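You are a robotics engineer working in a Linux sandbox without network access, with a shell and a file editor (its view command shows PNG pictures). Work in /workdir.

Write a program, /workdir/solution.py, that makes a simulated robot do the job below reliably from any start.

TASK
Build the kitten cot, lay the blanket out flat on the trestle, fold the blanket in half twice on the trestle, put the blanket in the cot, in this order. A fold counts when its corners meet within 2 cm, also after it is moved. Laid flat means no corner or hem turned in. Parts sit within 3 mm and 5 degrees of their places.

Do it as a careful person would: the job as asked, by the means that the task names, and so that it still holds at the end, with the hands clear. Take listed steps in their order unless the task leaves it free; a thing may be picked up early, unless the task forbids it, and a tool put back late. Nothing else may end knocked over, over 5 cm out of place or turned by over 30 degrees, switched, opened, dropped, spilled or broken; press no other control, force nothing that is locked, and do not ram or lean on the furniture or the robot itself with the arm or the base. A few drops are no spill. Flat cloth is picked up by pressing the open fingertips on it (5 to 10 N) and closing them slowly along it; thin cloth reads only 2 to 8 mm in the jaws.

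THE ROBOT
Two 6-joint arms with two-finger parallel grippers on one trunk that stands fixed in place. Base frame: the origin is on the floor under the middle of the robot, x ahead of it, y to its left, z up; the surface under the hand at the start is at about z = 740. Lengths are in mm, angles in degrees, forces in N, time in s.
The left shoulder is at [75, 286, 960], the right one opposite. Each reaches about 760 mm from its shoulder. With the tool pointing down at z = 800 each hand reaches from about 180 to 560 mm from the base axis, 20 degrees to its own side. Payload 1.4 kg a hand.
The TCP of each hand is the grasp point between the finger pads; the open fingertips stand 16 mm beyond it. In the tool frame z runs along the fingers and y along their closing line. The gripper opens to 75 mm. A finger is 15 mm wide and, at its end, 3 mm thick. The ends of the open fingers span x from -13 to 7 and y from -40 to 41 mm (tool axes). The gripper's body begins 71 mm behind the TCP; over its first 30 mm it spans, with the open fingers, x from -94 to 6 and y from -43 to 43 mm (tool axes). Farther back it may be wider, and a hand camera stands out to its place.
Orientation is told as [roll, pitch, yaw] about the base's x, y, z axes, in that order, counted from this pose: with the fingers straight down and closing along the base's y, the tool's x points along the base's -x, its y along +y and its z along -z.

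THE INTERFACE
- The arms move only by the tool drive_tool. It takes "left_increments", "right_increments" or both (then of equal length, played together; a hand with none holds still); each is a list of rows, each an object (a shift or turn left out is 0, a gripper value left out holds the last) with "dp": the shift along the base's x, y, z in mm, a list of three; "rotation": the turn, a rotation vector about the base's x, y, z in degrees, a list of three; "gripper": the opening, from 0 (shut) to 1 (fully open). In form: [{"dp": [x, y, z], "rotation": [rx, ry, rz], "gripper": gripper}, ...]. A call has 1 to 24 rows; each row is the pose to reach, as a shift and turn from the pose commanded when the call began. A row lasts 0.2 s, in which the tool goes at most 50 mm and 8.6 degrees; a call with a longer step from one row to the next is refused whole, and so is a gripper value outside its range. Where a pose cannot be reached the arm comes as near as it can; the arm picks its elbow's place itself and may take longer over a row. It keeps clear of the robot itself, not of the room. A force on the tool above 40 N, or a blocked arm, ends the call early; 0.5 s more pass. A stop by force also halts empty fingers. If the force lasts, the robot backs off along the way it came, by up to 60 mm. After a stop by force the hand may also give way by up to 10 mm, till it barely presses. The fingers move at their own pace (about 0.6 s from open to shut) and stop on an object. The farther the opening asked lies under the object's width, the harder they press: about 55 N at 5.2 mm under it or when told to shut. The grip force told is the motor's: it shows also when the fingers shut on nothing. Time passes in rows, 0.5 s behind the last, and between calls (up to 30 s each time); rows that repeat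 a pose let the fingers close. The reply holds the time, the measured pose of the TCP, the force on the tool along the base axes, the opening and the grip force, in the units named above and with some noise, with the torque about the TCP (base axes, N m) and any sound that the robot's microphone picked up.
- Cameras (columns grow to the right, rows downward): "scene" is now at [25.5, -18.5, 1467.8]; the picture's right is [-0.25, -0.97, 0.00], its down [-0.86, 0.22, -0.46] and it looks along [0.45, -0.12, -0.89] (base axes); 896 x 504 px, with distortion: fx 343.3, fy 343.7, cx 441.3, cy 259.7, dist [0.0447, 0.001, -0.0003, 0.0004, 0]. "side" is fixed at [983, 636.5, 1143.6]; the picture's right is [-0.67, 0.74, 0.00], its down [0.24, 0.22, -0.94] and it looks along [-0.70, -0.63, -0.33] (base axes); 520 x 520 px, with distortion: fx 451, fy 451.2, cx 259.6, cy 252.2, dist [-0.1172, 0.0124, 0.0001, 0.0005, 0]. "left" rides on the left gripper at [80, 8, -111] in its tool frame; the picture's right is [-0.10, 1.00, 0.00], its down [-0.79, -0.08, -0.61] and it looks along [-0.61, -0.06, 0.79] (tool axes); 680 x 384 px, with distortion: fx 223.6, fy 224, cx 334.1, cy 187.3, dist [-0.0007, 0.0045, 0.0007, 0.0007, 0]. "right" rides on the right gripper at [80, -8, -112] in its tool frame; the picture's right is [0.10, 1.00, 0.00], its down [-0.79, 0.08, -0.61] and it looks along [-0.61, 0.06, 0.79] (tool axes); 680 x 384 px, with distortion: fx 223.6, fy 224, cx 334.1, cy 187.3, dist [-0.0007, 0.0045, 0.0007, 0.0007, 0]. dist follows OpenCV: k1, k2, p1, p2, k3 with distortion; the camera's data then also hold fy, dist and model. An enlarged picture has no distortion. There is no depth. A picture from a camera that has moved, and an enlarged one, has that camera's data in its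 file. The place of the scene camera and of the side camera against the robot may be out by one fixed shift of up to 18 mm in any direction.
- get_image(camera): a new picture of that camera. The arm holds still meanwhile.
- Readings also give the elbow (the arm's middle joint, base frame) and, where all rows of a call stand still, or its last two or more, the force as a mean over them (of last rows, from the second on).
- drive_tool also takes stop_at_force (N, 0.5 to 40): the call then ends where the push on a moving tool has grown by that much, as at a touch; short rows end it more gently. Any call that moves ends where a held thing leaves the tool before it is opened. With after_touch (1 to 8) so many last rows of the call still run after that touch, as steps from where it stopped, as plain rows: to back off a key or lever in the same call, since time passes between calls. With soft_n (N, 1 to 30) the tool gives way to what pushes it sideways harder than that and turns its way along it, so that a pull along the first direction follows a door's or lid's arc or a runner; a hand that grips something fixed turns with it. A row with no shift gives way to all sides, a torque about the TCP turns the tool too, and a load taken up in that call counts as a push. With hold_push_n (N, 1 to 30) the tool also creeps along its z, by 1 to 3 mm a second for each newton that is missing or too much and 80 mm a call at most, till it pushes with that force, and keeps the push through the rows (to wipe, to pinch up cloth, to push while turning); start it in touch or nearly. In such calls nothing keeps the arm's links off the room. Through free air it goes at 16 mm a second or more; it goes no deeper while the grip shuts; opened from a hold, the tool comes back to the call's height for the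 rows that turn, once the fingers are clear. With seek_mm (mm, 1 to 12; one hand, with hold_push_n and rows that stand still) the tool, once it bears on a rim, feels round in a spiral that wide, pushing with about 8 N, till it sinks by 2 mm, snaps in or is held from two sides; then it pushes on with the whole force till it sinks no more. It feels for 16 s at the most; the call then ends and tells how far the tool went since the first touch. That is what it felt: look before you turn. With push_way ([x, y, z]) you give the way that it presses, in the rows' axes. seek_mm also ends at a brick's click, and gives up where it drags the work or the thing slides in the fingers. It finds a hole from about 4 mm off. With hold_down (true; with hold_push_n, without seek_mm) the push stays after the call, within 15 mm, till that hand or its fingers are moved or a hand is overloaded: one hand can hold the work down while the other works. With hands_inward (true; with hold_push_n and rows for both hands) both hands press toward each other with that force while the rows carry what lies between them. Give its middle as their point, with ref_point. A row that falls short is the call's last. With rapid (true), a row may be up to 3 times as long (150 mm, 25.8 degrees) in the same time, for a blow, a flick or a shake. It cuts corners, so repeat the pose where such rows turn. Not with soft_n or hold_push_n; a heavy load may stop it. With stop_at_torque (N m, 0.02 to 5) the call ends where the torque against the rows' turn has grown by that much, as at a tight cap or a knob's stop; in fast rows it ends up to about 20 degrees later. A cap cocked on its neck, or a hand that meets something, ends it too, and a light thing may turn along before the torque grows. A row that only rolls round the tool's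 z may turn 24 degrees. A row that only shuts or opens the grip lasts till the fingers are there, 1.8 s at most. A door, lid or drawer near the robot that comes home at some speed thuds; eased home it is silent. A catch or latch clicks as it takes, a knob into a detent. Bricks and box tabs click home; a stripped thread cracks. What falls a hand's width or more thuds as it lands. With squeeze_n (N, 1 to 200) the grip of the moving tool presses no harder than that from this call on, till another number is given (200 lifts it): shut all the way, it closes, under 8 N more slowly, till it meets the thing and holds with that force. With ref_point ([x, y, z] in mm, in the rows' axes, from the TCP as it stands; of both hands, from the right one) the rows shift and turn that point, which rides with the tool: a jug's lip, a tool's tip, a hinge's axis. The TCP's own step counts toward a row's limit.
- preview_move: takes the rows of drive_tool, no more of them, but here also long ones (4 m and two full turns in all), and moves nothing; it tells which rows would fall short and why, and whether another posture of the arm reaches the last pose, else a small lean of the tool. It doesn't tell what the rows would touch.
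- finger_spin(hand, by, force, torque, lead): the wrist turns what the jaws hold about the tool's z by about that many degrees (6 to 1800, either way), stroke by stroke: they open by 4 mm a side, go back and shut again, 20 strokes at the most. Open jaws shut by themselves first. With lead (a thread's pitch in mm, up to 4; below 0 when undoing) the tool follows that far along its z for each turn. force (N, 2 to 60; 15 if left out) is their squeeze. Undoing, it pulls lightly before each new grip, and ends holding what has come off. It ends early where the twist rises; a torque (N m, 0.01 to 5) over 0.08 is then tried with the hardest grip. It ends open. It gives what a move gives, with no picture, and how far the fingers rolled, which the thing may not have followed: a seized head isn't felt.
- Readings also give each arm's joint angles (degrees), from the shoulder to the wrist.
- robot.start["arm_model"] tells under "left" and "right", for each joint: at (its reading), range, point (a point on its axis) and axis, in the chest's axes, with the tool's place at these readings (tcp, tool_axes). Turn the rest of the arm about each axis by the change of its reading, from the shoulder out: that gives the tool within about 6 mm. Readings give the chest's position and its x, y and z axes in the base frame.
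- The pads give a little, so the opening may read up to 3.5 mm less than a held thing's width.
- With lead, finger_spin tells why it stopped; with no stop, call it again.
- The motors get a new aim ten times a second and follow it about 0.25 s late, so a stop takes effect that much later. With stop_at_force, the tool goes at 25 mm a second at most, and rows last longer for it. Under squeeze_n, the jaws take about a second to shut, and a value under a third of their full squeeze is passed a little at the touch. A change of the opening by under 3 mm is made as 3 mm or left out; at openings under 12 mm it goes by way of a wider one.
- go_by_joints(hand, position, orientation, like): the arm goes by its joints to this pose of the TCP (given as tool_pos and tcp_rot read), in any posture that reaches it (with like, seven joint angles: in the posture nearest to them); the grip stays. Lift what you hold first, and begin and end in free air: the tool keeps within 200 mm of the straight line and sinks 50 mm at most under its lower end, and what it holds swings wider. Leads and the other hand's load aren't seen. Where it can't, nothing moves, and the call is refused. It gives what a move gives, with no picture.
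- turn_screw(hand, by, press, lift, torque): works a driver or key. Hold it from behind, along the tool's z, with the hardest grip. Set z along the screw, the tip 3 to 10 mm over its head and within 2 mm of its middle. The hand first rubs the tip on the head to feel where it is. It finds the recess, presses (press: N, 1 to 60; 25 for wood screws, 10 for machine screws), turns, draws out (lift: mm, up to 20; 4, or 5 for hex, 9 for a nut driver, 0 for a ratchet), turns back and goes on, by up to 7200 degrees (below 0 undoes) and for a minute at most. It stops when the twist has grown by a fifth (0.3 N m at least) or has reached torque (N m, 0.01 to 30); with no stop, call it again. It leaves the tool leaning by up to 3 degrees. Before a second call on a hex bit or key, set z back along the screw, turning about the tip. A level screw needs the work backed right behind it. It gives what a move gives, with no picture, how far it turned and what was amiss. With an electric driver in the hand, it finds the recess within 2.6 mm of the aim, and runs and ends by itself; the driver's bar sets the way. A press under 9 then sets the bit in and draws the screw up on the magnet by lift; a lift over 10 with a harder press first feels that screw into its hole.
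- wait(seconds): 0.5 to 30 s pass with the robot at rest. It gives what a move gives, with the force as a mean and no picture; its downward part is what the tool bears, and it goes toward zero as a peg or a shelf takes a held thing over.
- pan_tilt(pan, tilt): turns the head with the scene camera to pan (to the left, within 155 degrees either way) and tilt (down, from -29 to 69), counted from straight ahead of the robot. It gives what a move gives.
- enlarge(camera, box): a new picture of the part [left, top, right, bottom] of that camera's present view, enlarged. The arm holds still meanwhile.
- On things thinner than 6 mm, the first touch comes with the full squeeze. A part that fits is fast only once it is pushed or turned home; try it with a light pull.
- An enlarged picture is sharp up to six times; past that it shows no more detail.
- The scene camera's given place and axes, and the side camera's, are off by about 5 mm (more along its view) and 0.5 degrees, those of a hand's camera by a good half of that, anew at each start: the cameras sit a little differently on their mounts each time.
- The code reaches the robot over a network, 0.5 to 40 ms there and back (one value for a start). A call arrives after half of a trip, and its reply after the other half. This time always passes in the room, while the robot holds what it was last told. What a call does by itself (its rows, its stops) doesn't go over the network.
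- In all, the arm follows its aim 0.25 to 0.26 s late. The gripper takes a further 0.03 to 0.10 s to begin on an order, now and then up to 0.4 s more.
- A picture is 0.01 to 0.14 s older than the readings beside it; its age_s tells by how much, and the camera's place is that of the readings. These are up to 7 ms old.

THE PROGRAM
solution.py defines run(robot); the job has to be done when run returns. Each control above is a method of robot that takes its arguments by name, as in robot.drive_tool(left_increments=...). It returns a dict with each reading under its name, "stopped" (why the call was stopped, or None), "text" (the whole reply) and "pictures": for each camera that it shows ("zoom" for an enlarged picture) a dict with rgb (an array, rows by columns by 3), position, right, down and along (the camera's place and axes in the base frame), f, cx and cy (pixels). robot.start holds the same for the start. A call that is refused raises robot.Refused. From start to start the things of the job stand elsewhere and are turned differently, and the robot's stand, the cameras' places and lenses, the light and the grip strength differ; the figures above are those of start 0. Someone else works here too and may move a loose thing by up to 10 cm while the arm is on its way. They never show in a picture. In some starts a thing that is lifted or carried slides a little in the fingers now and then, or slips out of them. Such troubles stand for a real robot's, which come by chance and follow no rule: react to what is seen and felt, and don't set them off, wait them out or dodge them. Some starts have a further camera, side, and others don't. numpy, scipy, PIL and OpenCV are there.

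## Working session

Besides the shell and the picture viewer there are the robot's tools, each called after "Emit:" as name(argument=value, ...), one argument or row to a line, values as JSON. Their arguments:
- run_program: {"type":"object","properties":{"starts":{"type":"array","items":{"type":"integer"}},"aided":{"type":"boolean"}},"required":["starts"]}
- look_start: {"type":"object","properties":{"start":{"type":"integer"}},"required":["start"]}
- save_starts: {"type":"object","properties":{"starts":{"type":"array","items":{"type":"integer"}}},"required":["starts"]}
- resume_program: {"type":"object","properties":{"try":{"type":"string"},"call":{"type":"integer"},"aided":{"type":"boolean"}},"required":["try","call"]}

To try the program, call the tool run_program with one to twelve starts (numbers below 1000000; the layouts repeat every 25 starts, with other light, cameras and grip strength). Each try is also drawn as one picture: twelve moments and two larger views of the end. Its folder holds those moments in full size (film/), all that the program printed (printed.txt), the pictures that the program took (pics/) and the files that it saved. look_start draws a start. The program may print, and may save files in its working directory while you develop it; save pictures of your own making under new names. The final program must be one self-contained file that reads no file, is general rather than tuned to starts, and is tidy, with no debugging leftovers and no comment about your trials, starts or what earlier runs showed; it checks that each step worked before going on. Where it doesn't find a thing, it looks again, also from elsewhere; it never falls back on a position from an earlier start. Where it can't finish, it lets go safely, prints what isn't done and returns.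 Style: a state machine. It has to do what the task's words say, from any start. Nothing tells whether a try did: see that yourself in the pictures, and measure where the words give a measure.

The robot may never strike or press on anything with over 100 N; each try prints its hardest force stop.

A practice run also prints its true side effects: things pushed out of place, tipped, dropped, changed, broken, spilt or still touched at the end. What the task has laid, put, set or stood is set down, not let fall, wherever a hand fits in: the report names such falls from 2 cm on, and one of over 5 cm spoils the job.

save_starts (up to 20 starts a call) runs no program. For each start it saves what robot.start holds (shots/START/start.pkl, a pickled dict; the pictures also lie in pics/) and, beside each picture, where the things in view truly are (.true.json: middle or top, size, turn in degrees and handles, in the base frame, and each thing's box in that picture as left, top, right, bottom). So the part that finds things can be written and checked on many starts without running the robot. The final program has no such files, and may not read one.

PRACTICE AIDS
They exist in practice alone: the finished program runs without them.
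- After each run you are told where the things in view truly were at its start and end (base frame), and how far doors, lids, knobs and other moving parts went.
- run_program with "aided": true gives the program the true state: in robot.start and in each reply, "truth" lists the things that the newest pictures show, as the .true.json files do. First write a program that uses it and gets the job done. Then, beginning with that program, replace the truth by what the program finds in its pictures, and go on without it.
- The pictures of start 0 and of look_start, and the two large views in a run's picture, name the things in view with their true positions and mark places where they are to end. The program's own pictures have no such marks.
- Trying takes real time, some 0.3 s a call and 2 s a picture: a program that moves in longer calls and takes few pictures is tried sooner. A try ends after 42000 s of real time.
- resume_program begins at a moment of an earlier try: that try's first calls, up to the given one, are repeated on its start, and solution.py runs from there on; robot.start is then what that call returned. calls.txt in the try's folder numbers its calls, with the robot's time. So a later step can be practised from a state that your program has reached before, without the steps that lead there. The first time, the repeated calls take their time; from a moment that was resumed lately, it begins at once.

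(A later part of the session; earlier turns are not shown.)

```bash
cd /workdir && wc -l src/*.py && cat src/h_cloth.py
```

```text
   207 src/a_base.py
   222 src/b_shapes.py
    81 src/c_room.py
   251 src/d_rig.py
   458 src/e_survey.py
   113 src/f_reach.py
   484 src/g_build.py
   375 src/h_cloth.py
   200 src/i_fold.py
   199 src/j_job.py
  2590 total


# ---------------------------------------------------------------- handling the blanket

LONG, SHORT = 520.0, 380.0
DIAGONAL = np.hypot(LONG, SHORT)
HEM = np.r_[block((-SHORT / 2, SHORT / 2), np.linspace(-LONG / 2, LONG / 2, 19), [0]),
            block(np.linspace(-SHORT / 2, SHORT / 2, 14), (-LONG / 2, -LONG / 3, LONG / 3, LONG / 2), [0])]
P = dict(early=1, upright=0.5, chord=72, total=50, depth=50, step=8, floor=10, press=8, wipe=0, tension=12)


def trailing(length, laid, friction=0.3):
    """How far beyond a cloth's free end, and how high, it is held so that a part of it lies taut."""
    pull, hanging = friction * laid + 1e-3, length - laid
    return laid + pull * np.arcsinh(hanging / pull), np.hypot(hanging, pull) - pull


class Nip:
    """Where the fingers are to meet on the cloth, and from how far before and beyond that point along a heading.

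    The finger beyond stands higher by a step, on the layers that the finger before is to scoop off the trestle.
    """

    THINNEST = 0.8

    def __init__(self, point, closing, before, beyond=0.0, care=(1, 0.7, 4), step=0.0, level=TABLE_Z):
        self.point, self.closing, self.care, self.step = at_height(point, level), closing, care, step
        self.opening, self.back, self.up = before + beyond, (before - beyond) / 2, 2 + 0.8 * step * before / (before + beyond)

    def facing(self, way):
        """Counts the closing line from that end which is nearer to a heading, so that the cloth isn't twisted."""
        if abs(wrap(self.closing - way)) > 90:
            self.closing, self.back, self.step = self.closing + 180, -self.back, -self.step
        return self

    def nod(self, opening):
        return np.degrees(np.arcsin(self.step / max(opening, abs(self.step) + P["floor"])))

    def stations(self):
        """Above the cloth, open on it, and shut."""
        first, last = self.nod(self.opening), self.nod(0)
        return [Station(self.point + 85 * EZ, self.closing, first, (0.4, 0.2, 0.4), FREE, self.opening, 6, self.back, drop=60),
                Station(self.point + self.up * EZ, self.closing, first, self.care, pinching(first), self.opening, 4, self.back, 0),
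                Station(self.point + self.up * EZ, self.closing, last, self.care, pinching(last), 20, 2, self.back / 2, 0)]

    def shutting(self, start, end, share):
        """The hand's pose, between the open and the shut one, when the jaws have gone a share of their way."""
        first, now, last = (self.nod(opening * self.opening) for opening in (1, 1 - share, 0))
        pose, follow = (blend(start, end, (now - first) / (last - first)), (1.1, 1.1, 0.5)) if self.step else (start, 0.5)
        return shift(tip(start) + (self.point - tip(start)) * follow * share - tip(pose)) @ pose


class Squeeze(Nip):
    """The fingertips stand on the trestle on either side of a corner, and gather all its layers as they follow it inward."""

    THINNEST = 7.2

    def __init__(self, rim, inward):
        along, across, _ = (rim @ turn(EZ, inward)).T
        depth = max(depth for depth in range(16, 37, 2) if depth == 16 or np.ptp(across[along < along.min() + depth]) < P["chord"])
        chord = across[along < along.min() + depth]
        super().__init__(turn(EZ, inward) @ (along.min() + depth, chord.min() + np.ptp(chord) / 2, 0), inward + 90, 37.5, 37.5, (2, P["upright"], 12))
        self.slide = (P["total"] - depth) * toward(inward)

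    def shutting(self, start, end, share):
        return shift(min(P["early"] * share, 1) * self.slide) @ start


def corner_nip(point, inward, layers=1):
    depth, step = {1: (44, 0), 2: (P["depth"], P["step"])}[layers]
    return Nip(point + depth * toward(inward), inward, depth + 14, step=step)


def approaches(nips, later):
    return {hand: nip.stations() + (later[hand] if later else []) for hand, nip in nips.items()}


class Cloth:
    """Pinches, carries and lays the blanket."""

    def __init__(self, rig, scene):
        self.rig, self.scene = rig, scene
        self.flips, self.spot, self.run_up = {}, None, 0.0

    def at(self, away, left, up=0.0):
        return apply(self.spot, (away, left, up))

    def local(self, points):
        return apply(inverse(self.spot), points)

    def way(self, degrees=0.0):
        return heading(self.spot[:3, 0]) + degrees

    def choose_spot(self, **moved):
        """Picks the place for the flat blanket: clear of the edges and of the things, in sight and near."""
        scene, eye = self.scene, self.rig.view.eye
        spots = scene.table @ np.concatenate([frame(turn(EZ, yaw), block(np.arange(-190, -60, 6), np.arange(-130, 260, 10), [0]))
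                                              for yaw in range(-12, 13, 3)])
        points = apply(spots, HEM)
        edges = (scene.table_size / 2 + 5 - np.abs(apply(inverse(scene.table), points)[..., :2])).min(-1)
        over_beam = eye + (points - eye) * (eye[2] - 899) / (eye[2] - TABLE_Z)
        room = np.minimum.reduce([edges, scene.room(points, **moved), BODY.distance(over_beam - 30 * EZ)]).min(1)
        scores = np.interp(room, (-200, 28, 38), (-200, 28, 31)) - 0.15 * norm(spots[:, :2, 3] - (250, -20))
        self.spot = spots[np.argmax(scores)]
        self.run_up = max(far for far in range(0, 51, 5)
                          if not far or scene.room(apply(self.spot, HEM[HEM[:, 0] > 150] + far * EX), **moved).min() > 3)
        trace("spot", self.spot[:3, 3], self.way(), room[np.argmax(scores)], self.run_up)

    def look(self):
        region = apply(self.spot, HEM * (1.1, 1.1, 1))
        self.scene.expect_blanket(region)
        self.scene.step_aside([hand for hand in HANDS if hand not in self.flips], region)
        outline = self.scene.find_blanket()
        trace("blanket", outline.area / LONG / SHORT, outline=outline)
        return outline

    def plan(self, stations, flips=None):
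        cost, paths, flips = plan_paths(self.rig, stations, self.scene.boxes("table", "blanket"), flips,
                                        any(hand not in stations for hand in self.flips))
        if not np.isfinite(cost):
            raise Trouble("the blanket is out of reach")
        for hand in paths:
            if OTHER[hand] not in {**paths, **self.flips}:
                self.scene.make_way(hand, paths[hand])
        return paths, flips

    def effort(self, nips, later=None):
        return plan_paths(self.rig, approaches(nips, later), self.scene.boxes("table", "blanket"), None,
                          any(hand not in nips for hand in self.flips))[0]

    def take(self, nips, later):
        if not self.pinch(nips, later):
            raise Trouble("the fingers got no good hold of the blanket")

    def pinch(self, nips, later=None):
        """Presses the open fingertips on the cloth, closes them slowly and lifts; later are stations to go on to."""
        rig = self.rig
        paths, flips = self.plan(approaches(nips, later))
        downs = {hand: path[1] for hand, path in paths.items()}
        rig.travel({hand: path[0] for hand, path in paths.items()}, self.scene.boxes(),
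                   {hand: nip.opening for hand, nip in nips.items()}, more=True)
        rig.move({hand: shift(22 * EZ) @ pose for hand, pose in downs.items()})
        rig.move(downs, bias=rig.sag(nips), more=True)
        free = {hand: rig.bias[hand] for hand in nips}

        def pressing():
            return {hand: free[hand] + rig.lean(hand, -P["press"] * EZ) for hand in nips}

        rig.stay(nips, bias=pressing(), rows=2)
        trace("pressed", [(tip(rig.pose(h)) - tip(rig.goal[h]), rig.goal[h][:3, 2]) for h in nips], peek=(self, nips))
        with contextlib.suppress(Stopped):
            for shares in itertools.pairwise(np.linspace(0, 1, 5)):
                rig.move({hand: nip.shutting(*paths[hand][1:3], shares[1]) for hand, nip in nips.items()},
                         {hand: nip.opening * np.subtract(1, shares) for hand, nip in nips.items()},
                         bias=pressing(), rows=2, more=shares[1] < 1)
                trace("closing", peek=(self, nips), quiet=not PEEK)
        with contextlib.suppress(Stopped):
            if any(rig.opening[hand] for hand in nips):
                rig.stay(nips, dict.fromkeys(nips, 0))
        with contextlib.suppress(Stopped):
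            rig.move({hand: shift(45 * EZ) @ rig.goal[hand] for hand in nips}, bias=free, pace=0.5)
        trace("pinched", [(h[0], rig.gap(h), (tip(rig.pose(h)) - nips[h].point).astype(int)) for h in nips], grips=(rig, nips))
        self.flips.update({hand: flips[hand] for hand in nips if 0.8 < rig.gap(hand) < 35 and not rig.opening[hand]})
        return all(hand in self.flips and rig.gap(hand) > nip.THINNEST for hand, nip in nips.items())

    def carry(self, stations, **options):
        self.rig.move(self.plan(stations, self.flips)[0], **options)
        if not options.get("more") and any(self.rig.gap(hand) < 0.8 for hand in stations):
            raise Trouble("the blanket slipped out")

    def line(self, course, **options):
        """Stations for both hands from rows of (away, span, up)."""
        return {hand: [Station(self.at(away, SIDE[hand] * span / 2, up), self.way(), **options)
                       for away, span, up in course] for hand in HANDS}

    def span(self):
        return norm(tip(self.rig.pose("left")) - tip(self.rig.pose("right")))

    def stretch(self):
        """Lifts the blanket and parts the hands until it is taut between them; gives their distance."""
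        rig = self.rig
        self.carry(self.line([(60, max(self.span(), 350), 420)]), pace=0.6)
        while True:
            across = tip(rig.goal["left"]) - tip(rig.goal["right"])
            if norm(across) > min(self.span() + 22, DIAGONAL):
                trace("taut", norm(across), self.span())
                return self.span()
            rig.move({hand: shift(20 * SIDE[hand] * unit(across)) @ rig.goal[hand] for hand in HANDS})

    def lay(self, hem, span, hanging):
        """Lands the hanging cloth's end so far away, and draws the hands back and down to the near side of its place."""
        near = 14 - SHORT / 2
        course = [(0, hanging + 15)] + [trailing(hanging, share * hanging, 0.12) for share in (0.05, 0.2, 0.4, 0.6, 0.75)]
        course = [(hem - back, up) for back, up in course if hem - back > near]
        course += [(max(hem - hanging - 60, near), 10)] * int(hem - near > hanging - 30)
        paths = self.plan({hand: [Station(self.at(away, side * span / 2, up), self.way(-30 * side * (up < 100)), 15 * (up < 100),
                                          (0.3, 0.3, 0.3), opening=20, margin=12 if up > 100 else 4)
                                  for away, up in course] for hand, side in SIDE.items()}, self.flips)[0]
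        self.rig.move({hand: path[0] for hand, path in paths.items()}, pace=0.3)
        self.rig.stay(paths, bias=self.rig.sag(paths, 0.7), rows=4, more=True)
        self.rig.move({hand: path[1:] for hand, path in paths.items()}, pace=0.45)
        trace("laid", [tip(self.rig.pose(h)).astype(int) for h in HANDS], hem, [self.local(tip(p[0])).astype(int) for p in paths.values()])

    def lower(self, paths, yielding):
        """Follows both hands' paths in stages; yielding tells by what share each gives way to the taut hem between them."""
        rig, eased = self.rig, np.zeros(3)
        for part in (slice(0, 1), slice(1, 3), slice(3, None), slice(-1, None)):
            across = tip(rig.goal["left"]) - tip(rig.goal["right"])
            eased += max(norm(across) - self.span() - 5, 0) * unit(across)
            rig.move({hand: shift(-SIDE[hand] * yielding[hand] * eased) @ path[part] for hand, path in paths.items()}, pace=0.35)
        trace("eased", eased)
        rig.settle(HANDS, 4, 1)

    def let_go(self, outward):
        """Opens hands and strokes the cloth out with them, each toward a heading."""
        rig, stations = self.rig, {}
        flips = {hand: self.flips[hand] for hand in outward}
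        for hand, way in outward.items():
            closing, point = heading(rig.goal[hand][:3, 1]) + 180 * flips[hand], tip(rig.goal[hand])
            stations[hand] = [Station(point + out * toward(way) + up * EZ, closing, care=(0.4, 0.15, 0.15), opening=30, margin=2)
                              for out, up in ((15 + P["wipe"], 0), (15 + P["wipe"], 45), (10, 110))]
        paths = self.plan(stations, flips)[0]
        rig.stay(outward, dict.fromkeys(outward, 13), rows=2, more=True)
        rig.move({hand: shift(10 * toward(way)) @ rig.goal[hand] for hand, way in outward.items()},
                 dict.fromkeys(outward, (13, 30, 30)), rows=4, more=True)
        self.flips = {hand: flip for hand, flip in self.flips.items() if hand not in outward}
        rig.move(paths, pace=0.5)

    def put_down(self):
        """Lowers what the hands still hold of the blanket onto the trestle, and takes them off it."""
        rig = self.rig
        self.flips = {hand: flip for hand, flip in self.flips.items() if 0.8 < rig.gap(hand) < 20}
        with contextlib.suppress(Trouble):
            if self.flips:
                height = max(tip(rig.goal[hand])[2] for hand in self.flips) - TABLE_Z
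                if height > 70:
                    stations = self.line([(20, 260, max(height, 150)), (-90, 260, 60)])
                    self.carry({hand: stations[hand] for hand in self.flips}, pace=0.5, more=True)
                rig.move({hand: shift(np.clip(17 - height, -28, 0) * EZ) @ rig.goal[hand] for hand in self.flips}, pace=0.3, more=True)
                self.let_go({hand: heading(tip(rig.goal[hand]) - self.scene.heap[0][:3, 3]) for hand in self.flips})
        self.flips = {}
        for hand in HANDS:
            with contextlib.suppress(Trouble):
                rig.stay([hand], {hand: 40}, rows=3, more=True)
                rig.move({hand: shift(max(TABLE_Z + 90 - tip(rig.goal[hand])[2], 0) * EZ) @ rig.goal[hand]}, bias=unbiased([hand]))

    def nips(self, tips):
        return {hand: corner_nip(t.point, t.inward).facing(self.way()) for hand, t in tips.items()}

    def within_reach(self, choices):
        """The first of some choices of tips, by hand, that can be pinched; None if none can."""
        return next((tips for tips in choices if self.scene.room([t.point for t in tips.values()]).min() > 0
                     and self.effort(self.nips(tips)) < 25), None)

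    def grab(self, tips, stirred=False):
        """Pinches up a tip of the outline with each hand named; where the cloth was stirred it looks for that tip anew."""
        for attempt in range(3):
            if attempt or stirred:
                seen = self.look().tips()
                tips = {hand: min(seen, key=lambda t: norm(t.point - old.point) - 40 * t.score)
                        for hand, old in tips.items() if hand not in self.flips}
            if self.pinch(self.nips(tips), None if self.flips else self.line([(100, LONG, 400)])):
                return
        raise Trouble("the fingers got no hold of the blanket")


class Spreader:
    """Lays the blanket out flat."""

    def __init__(self, cloth):
        self.cloth, self.rig, self.scene = cloth, cloth.rig, cloth.scene
        self.rng, self.shortfall = np.random.default_rng(0), 15.0

    def trail(self, hand, length):
        """Hangs the blanket from one hand and draws it aside, so that a corner that hangs so low lies in the open."""
        cloth, side = self.cloth, SIDE[hand]
        points = [at_height((tip(self.rig.goal[hand]) + cloth.at(-50, -150 * side)) / 2, TABLE_Z + 300)]
        points += [cloth.at(away, side * (aside * length - 145), up * length) for away, aside, up in
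                   ((-80, 0, 0.83), (-80, 0, 1.06), (-70, 0.01, 1), (0, 0.41, 0.6), (30, 0.69, 0.59))]
        path = cloth.plan({hand: [Station(point, cloth.way(), care=(0.1, 0.15, 0.15)) for point in points]}, cloth.flips)[0][hand]
        self.rig.move({hand: path[:3]}, pace=0.6)
        self.rig.move({hand: path[3:]}, pace=0.4)

    def take_anywhere(self, outline):
        """Pinches the blanket wherever it can be had, also in the cot; gives the hand that holds it."""
        cloth, scene, rim = self.cloth, self.scene, outline.points[:, :2].astype(np.float32)
        points = [point for point in self.rng.uniform(outline.points.min(0), outline.points.max(0), (300, 3))
                  if cv2.pointPolygonTest(rim, point[:2], True) > 22]
        points = np.array(points)[np.argsort(-np.minimum(scene.room(points), 45), kind="stable")]
        in_cot = outline.picture.raised(points, TABLE_Z + COT_FLOOR + 3)
        points = np.r_[points[scene.room(points) > 30][:12], in_cot[scene.room(in_cot) < -55][:12]]
        for point in points:
            hand = min(HANDS, key=lambda hand: norm(point - ARM_BASE[hand]))
            nips = {hand: Nip(point, cloth.way(), 28, 28, care=(0.1, 0.7, 4), level=point[2] - 2)}
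            if cloth.effort(nips) < 10 and cloth.pinch(nips):
                return hand
        raise Trouble("the fingers got no hold of the blanket")

    def take_by_the_tail(self, outline, anywhere):
        """Takes the blanket up with one hand, and its lowest corner with the other, which it names."""
        cloth = self.cloth
        tips = sorted(outline.tips(), key=lambda t: -norm(t.point - outline.points.mean(0)) - 200 * (t.score > 0.6)
                      - 3 * min(t.point[0] - 225, 0))
        first = not anywhere and cloth.within_reach({hand: t} for t in tips for hand in HANDS[::1 if cloth.local(t.point)[1] > 100 else -1])
        if first:
            cloth.grab(first)
        hand = min(first) if first else self.take_anywhere(outline)
        for length in (630, 420)[::1 if first else -1]:
            self.trail(hand, length)
            with contextlib.suppress(Unseen):
                tips = sorted(cloth.look().tips(), key=lambda t: -t.point @ toward(cloth.way(-100 * SIDE[hand])) - 80 * t.score)
                tail = cloth.within_reach({OTHER[hand]: t} for t in tips[:3])
                if tail:
                    cloth.grab(tail)
                    return OTHER[hand]
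        raise Trouble("no corner of the blanket is within reach")

    def long_edges(self, tips, score=0.15):
        """The pairs of tips, by hand, that look like the ends of a long edge, the best first."""
        pairs = [(a, b) for a, b in itertools.permutations(tips, 2) if min(a.score, b.score) >= score
                 and LONG - 70 < norm(a.point - b.point) < LONG + 25 and (a.point - b.point) @ self.cloth.spot[:3, 1] > 400]
        pairs.sort(key=lambda pair: max(LONG - 15 - norm(pair[0].point - pair[1].point), 0) / 20
                   - sum(t.score + self.cloth.local(t.point)[0] / 400 for t in pair))
        return [dict(zip(HANDS, pair)) for pair in pairs]

    def trade(self, outline, tips, surer, doubt):
        """Gives up a hold for the free corner from which a long hem runs to the other hand; names the surer hand.

        doubt tells how much it counts against a trade that it gives up the hold that is more surely on a corner.
        """
        cloth, holds = self.cloth, {hand: tip(self.rig.pose(hand)) for hand in HANDS}
        high = holds[surer][2] > TABLE_Z + 60

        def merit(hand, corner):
            hold = holds[OTHER[hand]]
            return (4 * max(outline.hem(corner.point, hold), high) + 1.5 * min(corner.score / 0.4, 1)
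                    - np.interp(norm(corner.point - hold), (380, 450, 520, 600), (1, 0, 0, 1)) * (1.2 if high else 4.5) - doubt * (hand == surer))

        choices = sorted(itertools.product(HANDS, tips), key=lambda choice: -merit(*choice))
        choice = cloth.within_reach({hand: corner} for hand, corner in choices[:4])
        if not choice:
            raise Trouble("no corner of the blanket is within reach")
        (hand, corner), = choice.items()
        trace("trade", hand, corner.point, corner.score, merit(hand, corner))
        cloth.let_go({hand: cloth.way(135 * SIDE[hand])})
        cloth.grab(choice, high)
        return hand if corner.score > 0.25 else OTHER[hand]

    def lay_out(self, surer):
        """Lays the blanket down from both hands until they hold a long edge and it lies taut before them."""
        cloth, again = self.cloth, False
        for _ in range(7):
            span = cloth.stretch()
            hanging = np.interp(span, (400, 440, 520, 620), (500, 352, 391, 320))
            beyond = cloth.run_up + self.shortfall if 440 < span < 520 else min(450 - cloth.spot[0, 3], cloth.run_up)
            cloth.lay(SHORT / 2 + beyond, min(span + P["tension"], LONG + 20), hanging)
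            outline, near = cloth.look(), cloth.local(tip(self.rig.goal["left"]))[0]
            tips = [t for t in outline.tips() if cloth.local(t.point)[0] > near + 150]
            if span < 440 or outline.area < 0.6 * LONG * SHORT:
                surer, again = self.trade(outline, tips, surer, 0.1 if span > 590 else 1.5), False
                continue
            away, left, _ = cloth.local(outline.points).T
            slack = near + hanging - away[np.abs(left) < 40].max()
            trace("slack", slack, self.shortfall, len(self.long_edges(tips)))
            if slack < 12 or again:
                return cloth.let_go({hand: cloth.way(135 * SIDE[hand]) for hand in HANDS})
            self.shortfall, again = min(self.shortfall + slack * bool(self.long_edges(tips)), 55), True
        raise Trouble("no long edge of the blanket was found")

    def spread(self, outline, afresh):
        """One round of laying the blanket out; afresh, it makes no use of how the blanket lies."""
        edge = not afresh and self.cloth.within_reach(self.long_edges(outline.tips(), 0.15 * (outline.area < 0.72 * LONG * SHORT))[:5])
        if edge:
            self.cloth.grab(edge)
        self.lay_out("left" if edge else self.take_by_the_tail(outline, afresh))
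```

```bash
cd /workdir && cat src/i_fold.py
```

```text
# ---------------------------------------------------------------- folding

Q = dict(lead=11, along=-3, lead2=(-14, 7, 0), tilt=42, grip=26, inset=18, splay=45, nod=30, narrow=4, short=42, drag=10, low=18, wide=45, aside=5)


def rectangle(outline, way):
    """Where the four sides of an outline meet, counter-clockwise from the near right as seen along a heading."""
    points = outline.points[:, :2]
    box = cv2.boxPoints(cv2.minAreaRect(points.astype(np.float32))).astype(float)
    box = np.array([box[np.argmax(unit(box - box.mean(0)) @ toward(way + angle)[:2])] for angle in (-135, -45, 45, 135)])

    def side(start, end, across):
        run, inset = (points - start) @ unit(end - start), (points - start) @ unit(across - start)
        near = points[(inset < 50) & (run > 35) & (run < 120)]
        if len(near) < 10:
            raise Trouble("the blanket doesn't lie as a rectangle")
        x, y, *point = cv2.fitLine(near.astype(np.float32), cv2.DIST_HUBER, 0, 0.01, 0.01).ravel()
        return -y, x, np.dot((-y, x), point)

    lines = np.array([(side(corner, before, after), side(corner, after, before))
                      for before, corner, after in zip(np.roll(box, 1, 0), box, np.roll(box, -1, 0))])
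    return np.array([at_height(np.linalg.solve(pair[:, :2], pair[:, 2]), TABLE_Z) for pair in lines])


def misfit(outline, way, size):
    """By how many mm an outline's sides miss a size, and by how many it strays from sharp corners and fair sides."""
    if abs(outline.area / np.prod(size) - 1) < 0.2:
        with contextlib.suppress(Trouble):
            corners = rectangle(outline, way)
            sides = np.roll(corners, -1, 0) - corners
            dents = np.abs(np.cross(unit(sides), outline.points[:, None] - corners)[..., 2]).min(1)
            gaps = norm((outline.points[:, None] - corners)[..., :2]).min(0)
            trace("misfit", norm(sides), dents.max(), gaps)
            return np.abs(norm(sides) - np.tile(size, 2)).max(), max(dents.max() / 2, gaps.max())
    return np.inf, np.inf


class Fold:
    """The way of the hands that bring one edge of the lying blanket over onto the opposite one.

    corners run counter-clockwise from the right end of the edge that is lifted, as seen along the fold;
    sides tells for each hand whether it takes the left end (1) or the right one (-1).
    On its way up, the edge draws the rest of the blanket after it by a drag.
    """

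    def __init__(self, outline, corners, sides, layers, drag):
        self.outline, self.sides, self.layers, self.drag = outline, sides, layers, drag
        run = corners[[1, 2]].mean(0) - corners[[0, 3]].mean(0)
        self.way, self.length = heading(run), norm(run)
        self.starts = {hand: corners[(3 + 3 * side) // 2] for hand, side in sides.items()}
        self.ends = {hand: corners[(3 + side) // 2] for hand, side in sides.items()}
        self.flaps = dict.fromkeys(sides, Q["grip"])
        self.nips = {hand: corner_nip(self.starts[hand], self.way - 45 * side, layers).facing(self.way) for hand, side in sides.items()}

    def point(self, hand, corners, run, up):
        return corners[hand] + turn(EZ, self.way) @ (run, -self.sides[hand] * Q["inset"], up)

    def station(self, hand, point, share, **options):
        """The fingers turn from the hanging cloth to the lying one as the share of it that lies grows."""
        side = self.sides[hand]
        care = (np.array([0.4, 0.15, 0.25]) + 0.5 * (share == 1)) * (1.4 ** side if self.layers > 1 else 1)
        return Station(point, self.way + Q["splay"] * side * share, -Q["nod"] * share, care, sway=-25 * side * (1 - share), **options)

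    def tug(self):
        return {hand: [Station(self.point(hand, self.starts, 6, 24), nip.closing, care=(0.6, 0.3, 0.6), margin=4, give=15)]
                for hand, nip in self.nips.items()}

    def lift(self):
        lying, stations = self.length / 2 + 25, {}
        line = self.length - self.drag - lying - 42
        for hand, flap in self.flaps.items():
            free = self.length - flap
            high = np.interp(lying, *trailing(free, np.linspace(0, free - 1, 50)))
            course = [(12 + line / 4, 0.4 * high), (0.6 * line, 0.75 * high), (line, high), (line + 10, free - lying + 35)]
            stations[hand] = [self.station(hand, self.point(hand, self.starts, *stop), 0, give=30) for stop in course]
            stations[hand][-1].shown = np.array(list(self.ends.values())) - self.drag * toward(self.way)
        return stations

    def descent(self, drag=0.0):
        stations = {}
        for hand, flap in self.flaps.items():
            free = self.length / 2 - flap
            course = [(*trailing(free, share * free, 0.25), share) for share in (0, 0.15, 0.4, 0.65)] + [(free, 11, 1)]
            stations[hand] = [self.station(hand, self.point(hand, self.ends, run - drag - self.length / 2, up + 6 * self.layers), share,
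                                           opening=20, margin=4, give=0) for run, up, share in course]
        return stations

    def course(self):
        return {hand: self.lift()[hand][2:] + row[2::2] for hand, row in self.descent(self.drag).items()}

    def slide(self, hand, outline, drag):
        """How the corner that a hand is to meet has slid."""
        offsets = self.ends[hand] - self.outline.points
        return outline.follow(self.outline, (norm(offsets) < 260) & (offsets @ toward(self.way) < 160), shift(-drag * toward(self.way)))

    def gauge(self, hand, outline, hold):
        """Measures the flap in a hand by how far the taut cloth reaches from it."""
        with contextlib.suppress(Unseen):
            end = apply(self.slide(hand, outline, 18), self.ends[hand])
            self.flaps[hand] = np.clip((self.ends[hand] - self.starts[hand] - end + hold) @ toward(self.way), 12, 55)
        trace("flap", hand, self.flaps[hand], flap=(self, hand, outline, hold))

    def aim(self, outline, lead):
        slides = {hand: self.slide(hand, outline, self.drag) for hand in self.sides}
        self.way += np.mean([heading(slide[:3, 0]) for slide in slides.values()])
        self.ends = {hand: apply(slides[hand], end) + turn(EZ, self.way) @ lead for hand, end in self.ends.items()}


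class Transfer:
    """The way of the hands that carry the folded blanket by the ends of its open long edge and lay it across the cot."""

    def __init__(self, outline, corners):
        way, self.sides = heading(corners[[0, 3]].mean(0) - corners[1:3].mean(0)), {"left": -1, "right": 1}
        rim = outline.picture.raised(outline.points, TABLE_Z + 14)
        low, high = np.percentile(rim @ turn(EZ, way), (5, 95), 0)
        self.start, self.length = frame(turn(EZ, way)) @ shift(low[0], (low[1] + high[1]) / 2, TABLE_Z), high[0] - low[0]
        self.nips = {hand: Squeeze(rim, way - 45 * side).facing(way) for hand, side in self.sides.items()}
        self.holds = {hand: apply(inverse(self.start), nip.point + nip.slide) for hand, nip in self.nips.items()}
        self.hanging = self.length - Q["short"]

    def bed(self, cot):
        """Where in the cot the held edge is to lie."""
        return min((cot @ frame(turn(EZ, way)) @ shift(10 - self.length / 2, -Q["aside"], COT_FLOOR) for way in (-90, 90)), key=lambda bed: bed[0, 0])

    def strain(self, cot):
        """How far the hands must stretch, huddle up to the body or turn, to lay the blanket in a cot that stands so."""
        bed = self.bed(cot)
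        points = apply(bed, [[(run, hold[1], 0) for run in (self.length, 30)] for hold in self.holds.values()])
        reach = norm((points - [[ARM_BASE[hand]] for hand in self.holds])[..., :2])
        return (((np.maximum(reach - 560, 0) / 50) ** 2 + (np.maximum(270 - points[..., 0], 0) / 25) ** 2).sum()
                + (heading(-bed[:3, 0]) / 30) ** 2)

    def stations(self, place, course):
        """The right hand, which has the four corners, keeps its attitude best and comes down farthest."""
        return {hand: [Station(apply(place, (run, self.holds[hand][1] - Q["narrow"] * side, max(up, 34 * (side < 0)))), heading(place[:3, 0]) + 45 * side, 0,
                               np.array([0.4, 0.2 + 0.4 * (side > 0) * (1 - share), 0.5 - 0.2 * share]) * 1.4 ** side, opening=40 - 20 * share, margin=2, give=30 * int(share), sway=Q["tilt"] * (side > 0) * (1 - share))
                       for run, up in course for share in [np.clip(up / 100 - 0.3, 0, 1)]] for hand, side in self.sides.items()}

    def lift(self, cot):
        rise = self.stations(self.start, [(70, 110), (0.6 * self.length, self.hanging - 20), (0.6 * self.length, self.hanging + 110)])
        over = self.stations(self.bed(cot), [(0.6 * self.length, self.hanging + 85), (self.length + Q["drag"], self.hanging + 55)])
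        return {hand: rise[hand] + over[hand] for hand in HANDS}

    def descent(self, cot):
        course = [trailing(self.hanging, share * self.hanging) for share in (0.01, 0.2, 0.4, 0.6, 0.75)]
        return self.stations(self.bed(cot), [(self.length + Q["drag"] - run, up) for run, up in course] + [(Q["short"] - 8, Q["low"])])

    def course(self, cot):
        return {hand: self.lift(cot)[hand][2::2] + self.descent(cot)[hand][2::3] for hand in HANDS}


class Folder:
    """Folds the flat blanket twice and lays it in the cot."""

    def __init__(self, cloth):
        self.cloth, self.rig, self.scene = cloth, cloth.rig, cloth.scene

    def fold(self, folds, lead):
        """Makes the easiest of some folds; lead tells how far the corners are to land from those that are seen."""
        cloth, rig = self.cloth, self.rig
        fold = min(folds, key=lambda fold: cloth.effort(fold.nips, fold.course())) if folds[1:] else folds[0]
        trace("fold", fold.sides, fold.ends)
        cloth.take(fold.nips, fold.course())
        cloth.carry(fold.tug(), pace=0.3)
        outline = cloth.look()
        for hand in HANDS:
            fold.gauge(hand, outline, tip(rig.pose(hand)))
        cloth.carry(fold.lift(), pace=0.4)
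        fold.aim(cloth.look(), lead)
        cloth.lower(cloth.plan(fold.descent(), cloth.flips)[0],
                    {hand: (1 - side * (fold.layers - 1)) / 2 for hand, side in fold.sides.items()})
        trace("stage", stage=(cloth, fold))
        cloth.let_go({hand: fold.way + 45 * side for hand, side in fold.sides.items()})

    def fold_once(self, outline, corners):
        """Folds the near half onto the far one, which it first draws within reach of both hands."""
        crease, back = (corners[[0, 3]] + corners[[1, 2]]) / 2, unit(corners[0] - corners[1])
        nearest = np.interp(corners[3, 1], (250, 300), (305, 255))
        drag = max(drag for drag in range(30, 221, 5) if drag == 30 or (self.scene.on_table(crease + drag * back, 45).all()
                                                                        and (crease + drag * back)[:, 0].min() > nearest))
        self.fold([Fold(outline, corners, {"left": 1, "right": -1}, 1, drag)], (Q["along"], -Q["lead"], 0))

    def fold_twice(self, outline, corners):
        drag = np.clip(-40 - corners[1, 1], 30, LONG / 2 - 15)
        self.fold([Fold(outline, np.roll(corners, 1, 0), {"left": side, "right": -side}, 2, drag) for side in (1, -1)], Q["lead2"])

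    def tuck_in(self, outline, corners):
        cloth, rig, cot, transfer = self.cloth, self.rig, self.scene.cot, Transfer(outline, corners)
        cloth.take(transfer.nips, transfer.course(cot))
        trace("taken", tuck=cloth)
        cloth.carry(transfer.lift(cot), pace=0.4)
        rig.stay(HANDS, bias=rig.sag(HANDS, 0.7), rows=4)
        trace("over", tuck=cloth)
        cloth.carry(transfer.descent(cot), pace=0.4)
        trace("laid", tuck=cloth)
        cloth.flips, way = {}, heading(transfer.bed(cot)[:3, 0])
        rig.stay(HANDS, dict.fromkeys(HANDS, (10, Q["wide"])), rows=6, more=True)
        rig.move({hand: shift(100 * EZ - 10 * toward(way - 45 * side)) @ rig.goal[hand] for hand, side in transfer.sides.items()}, pace=0.4)
```

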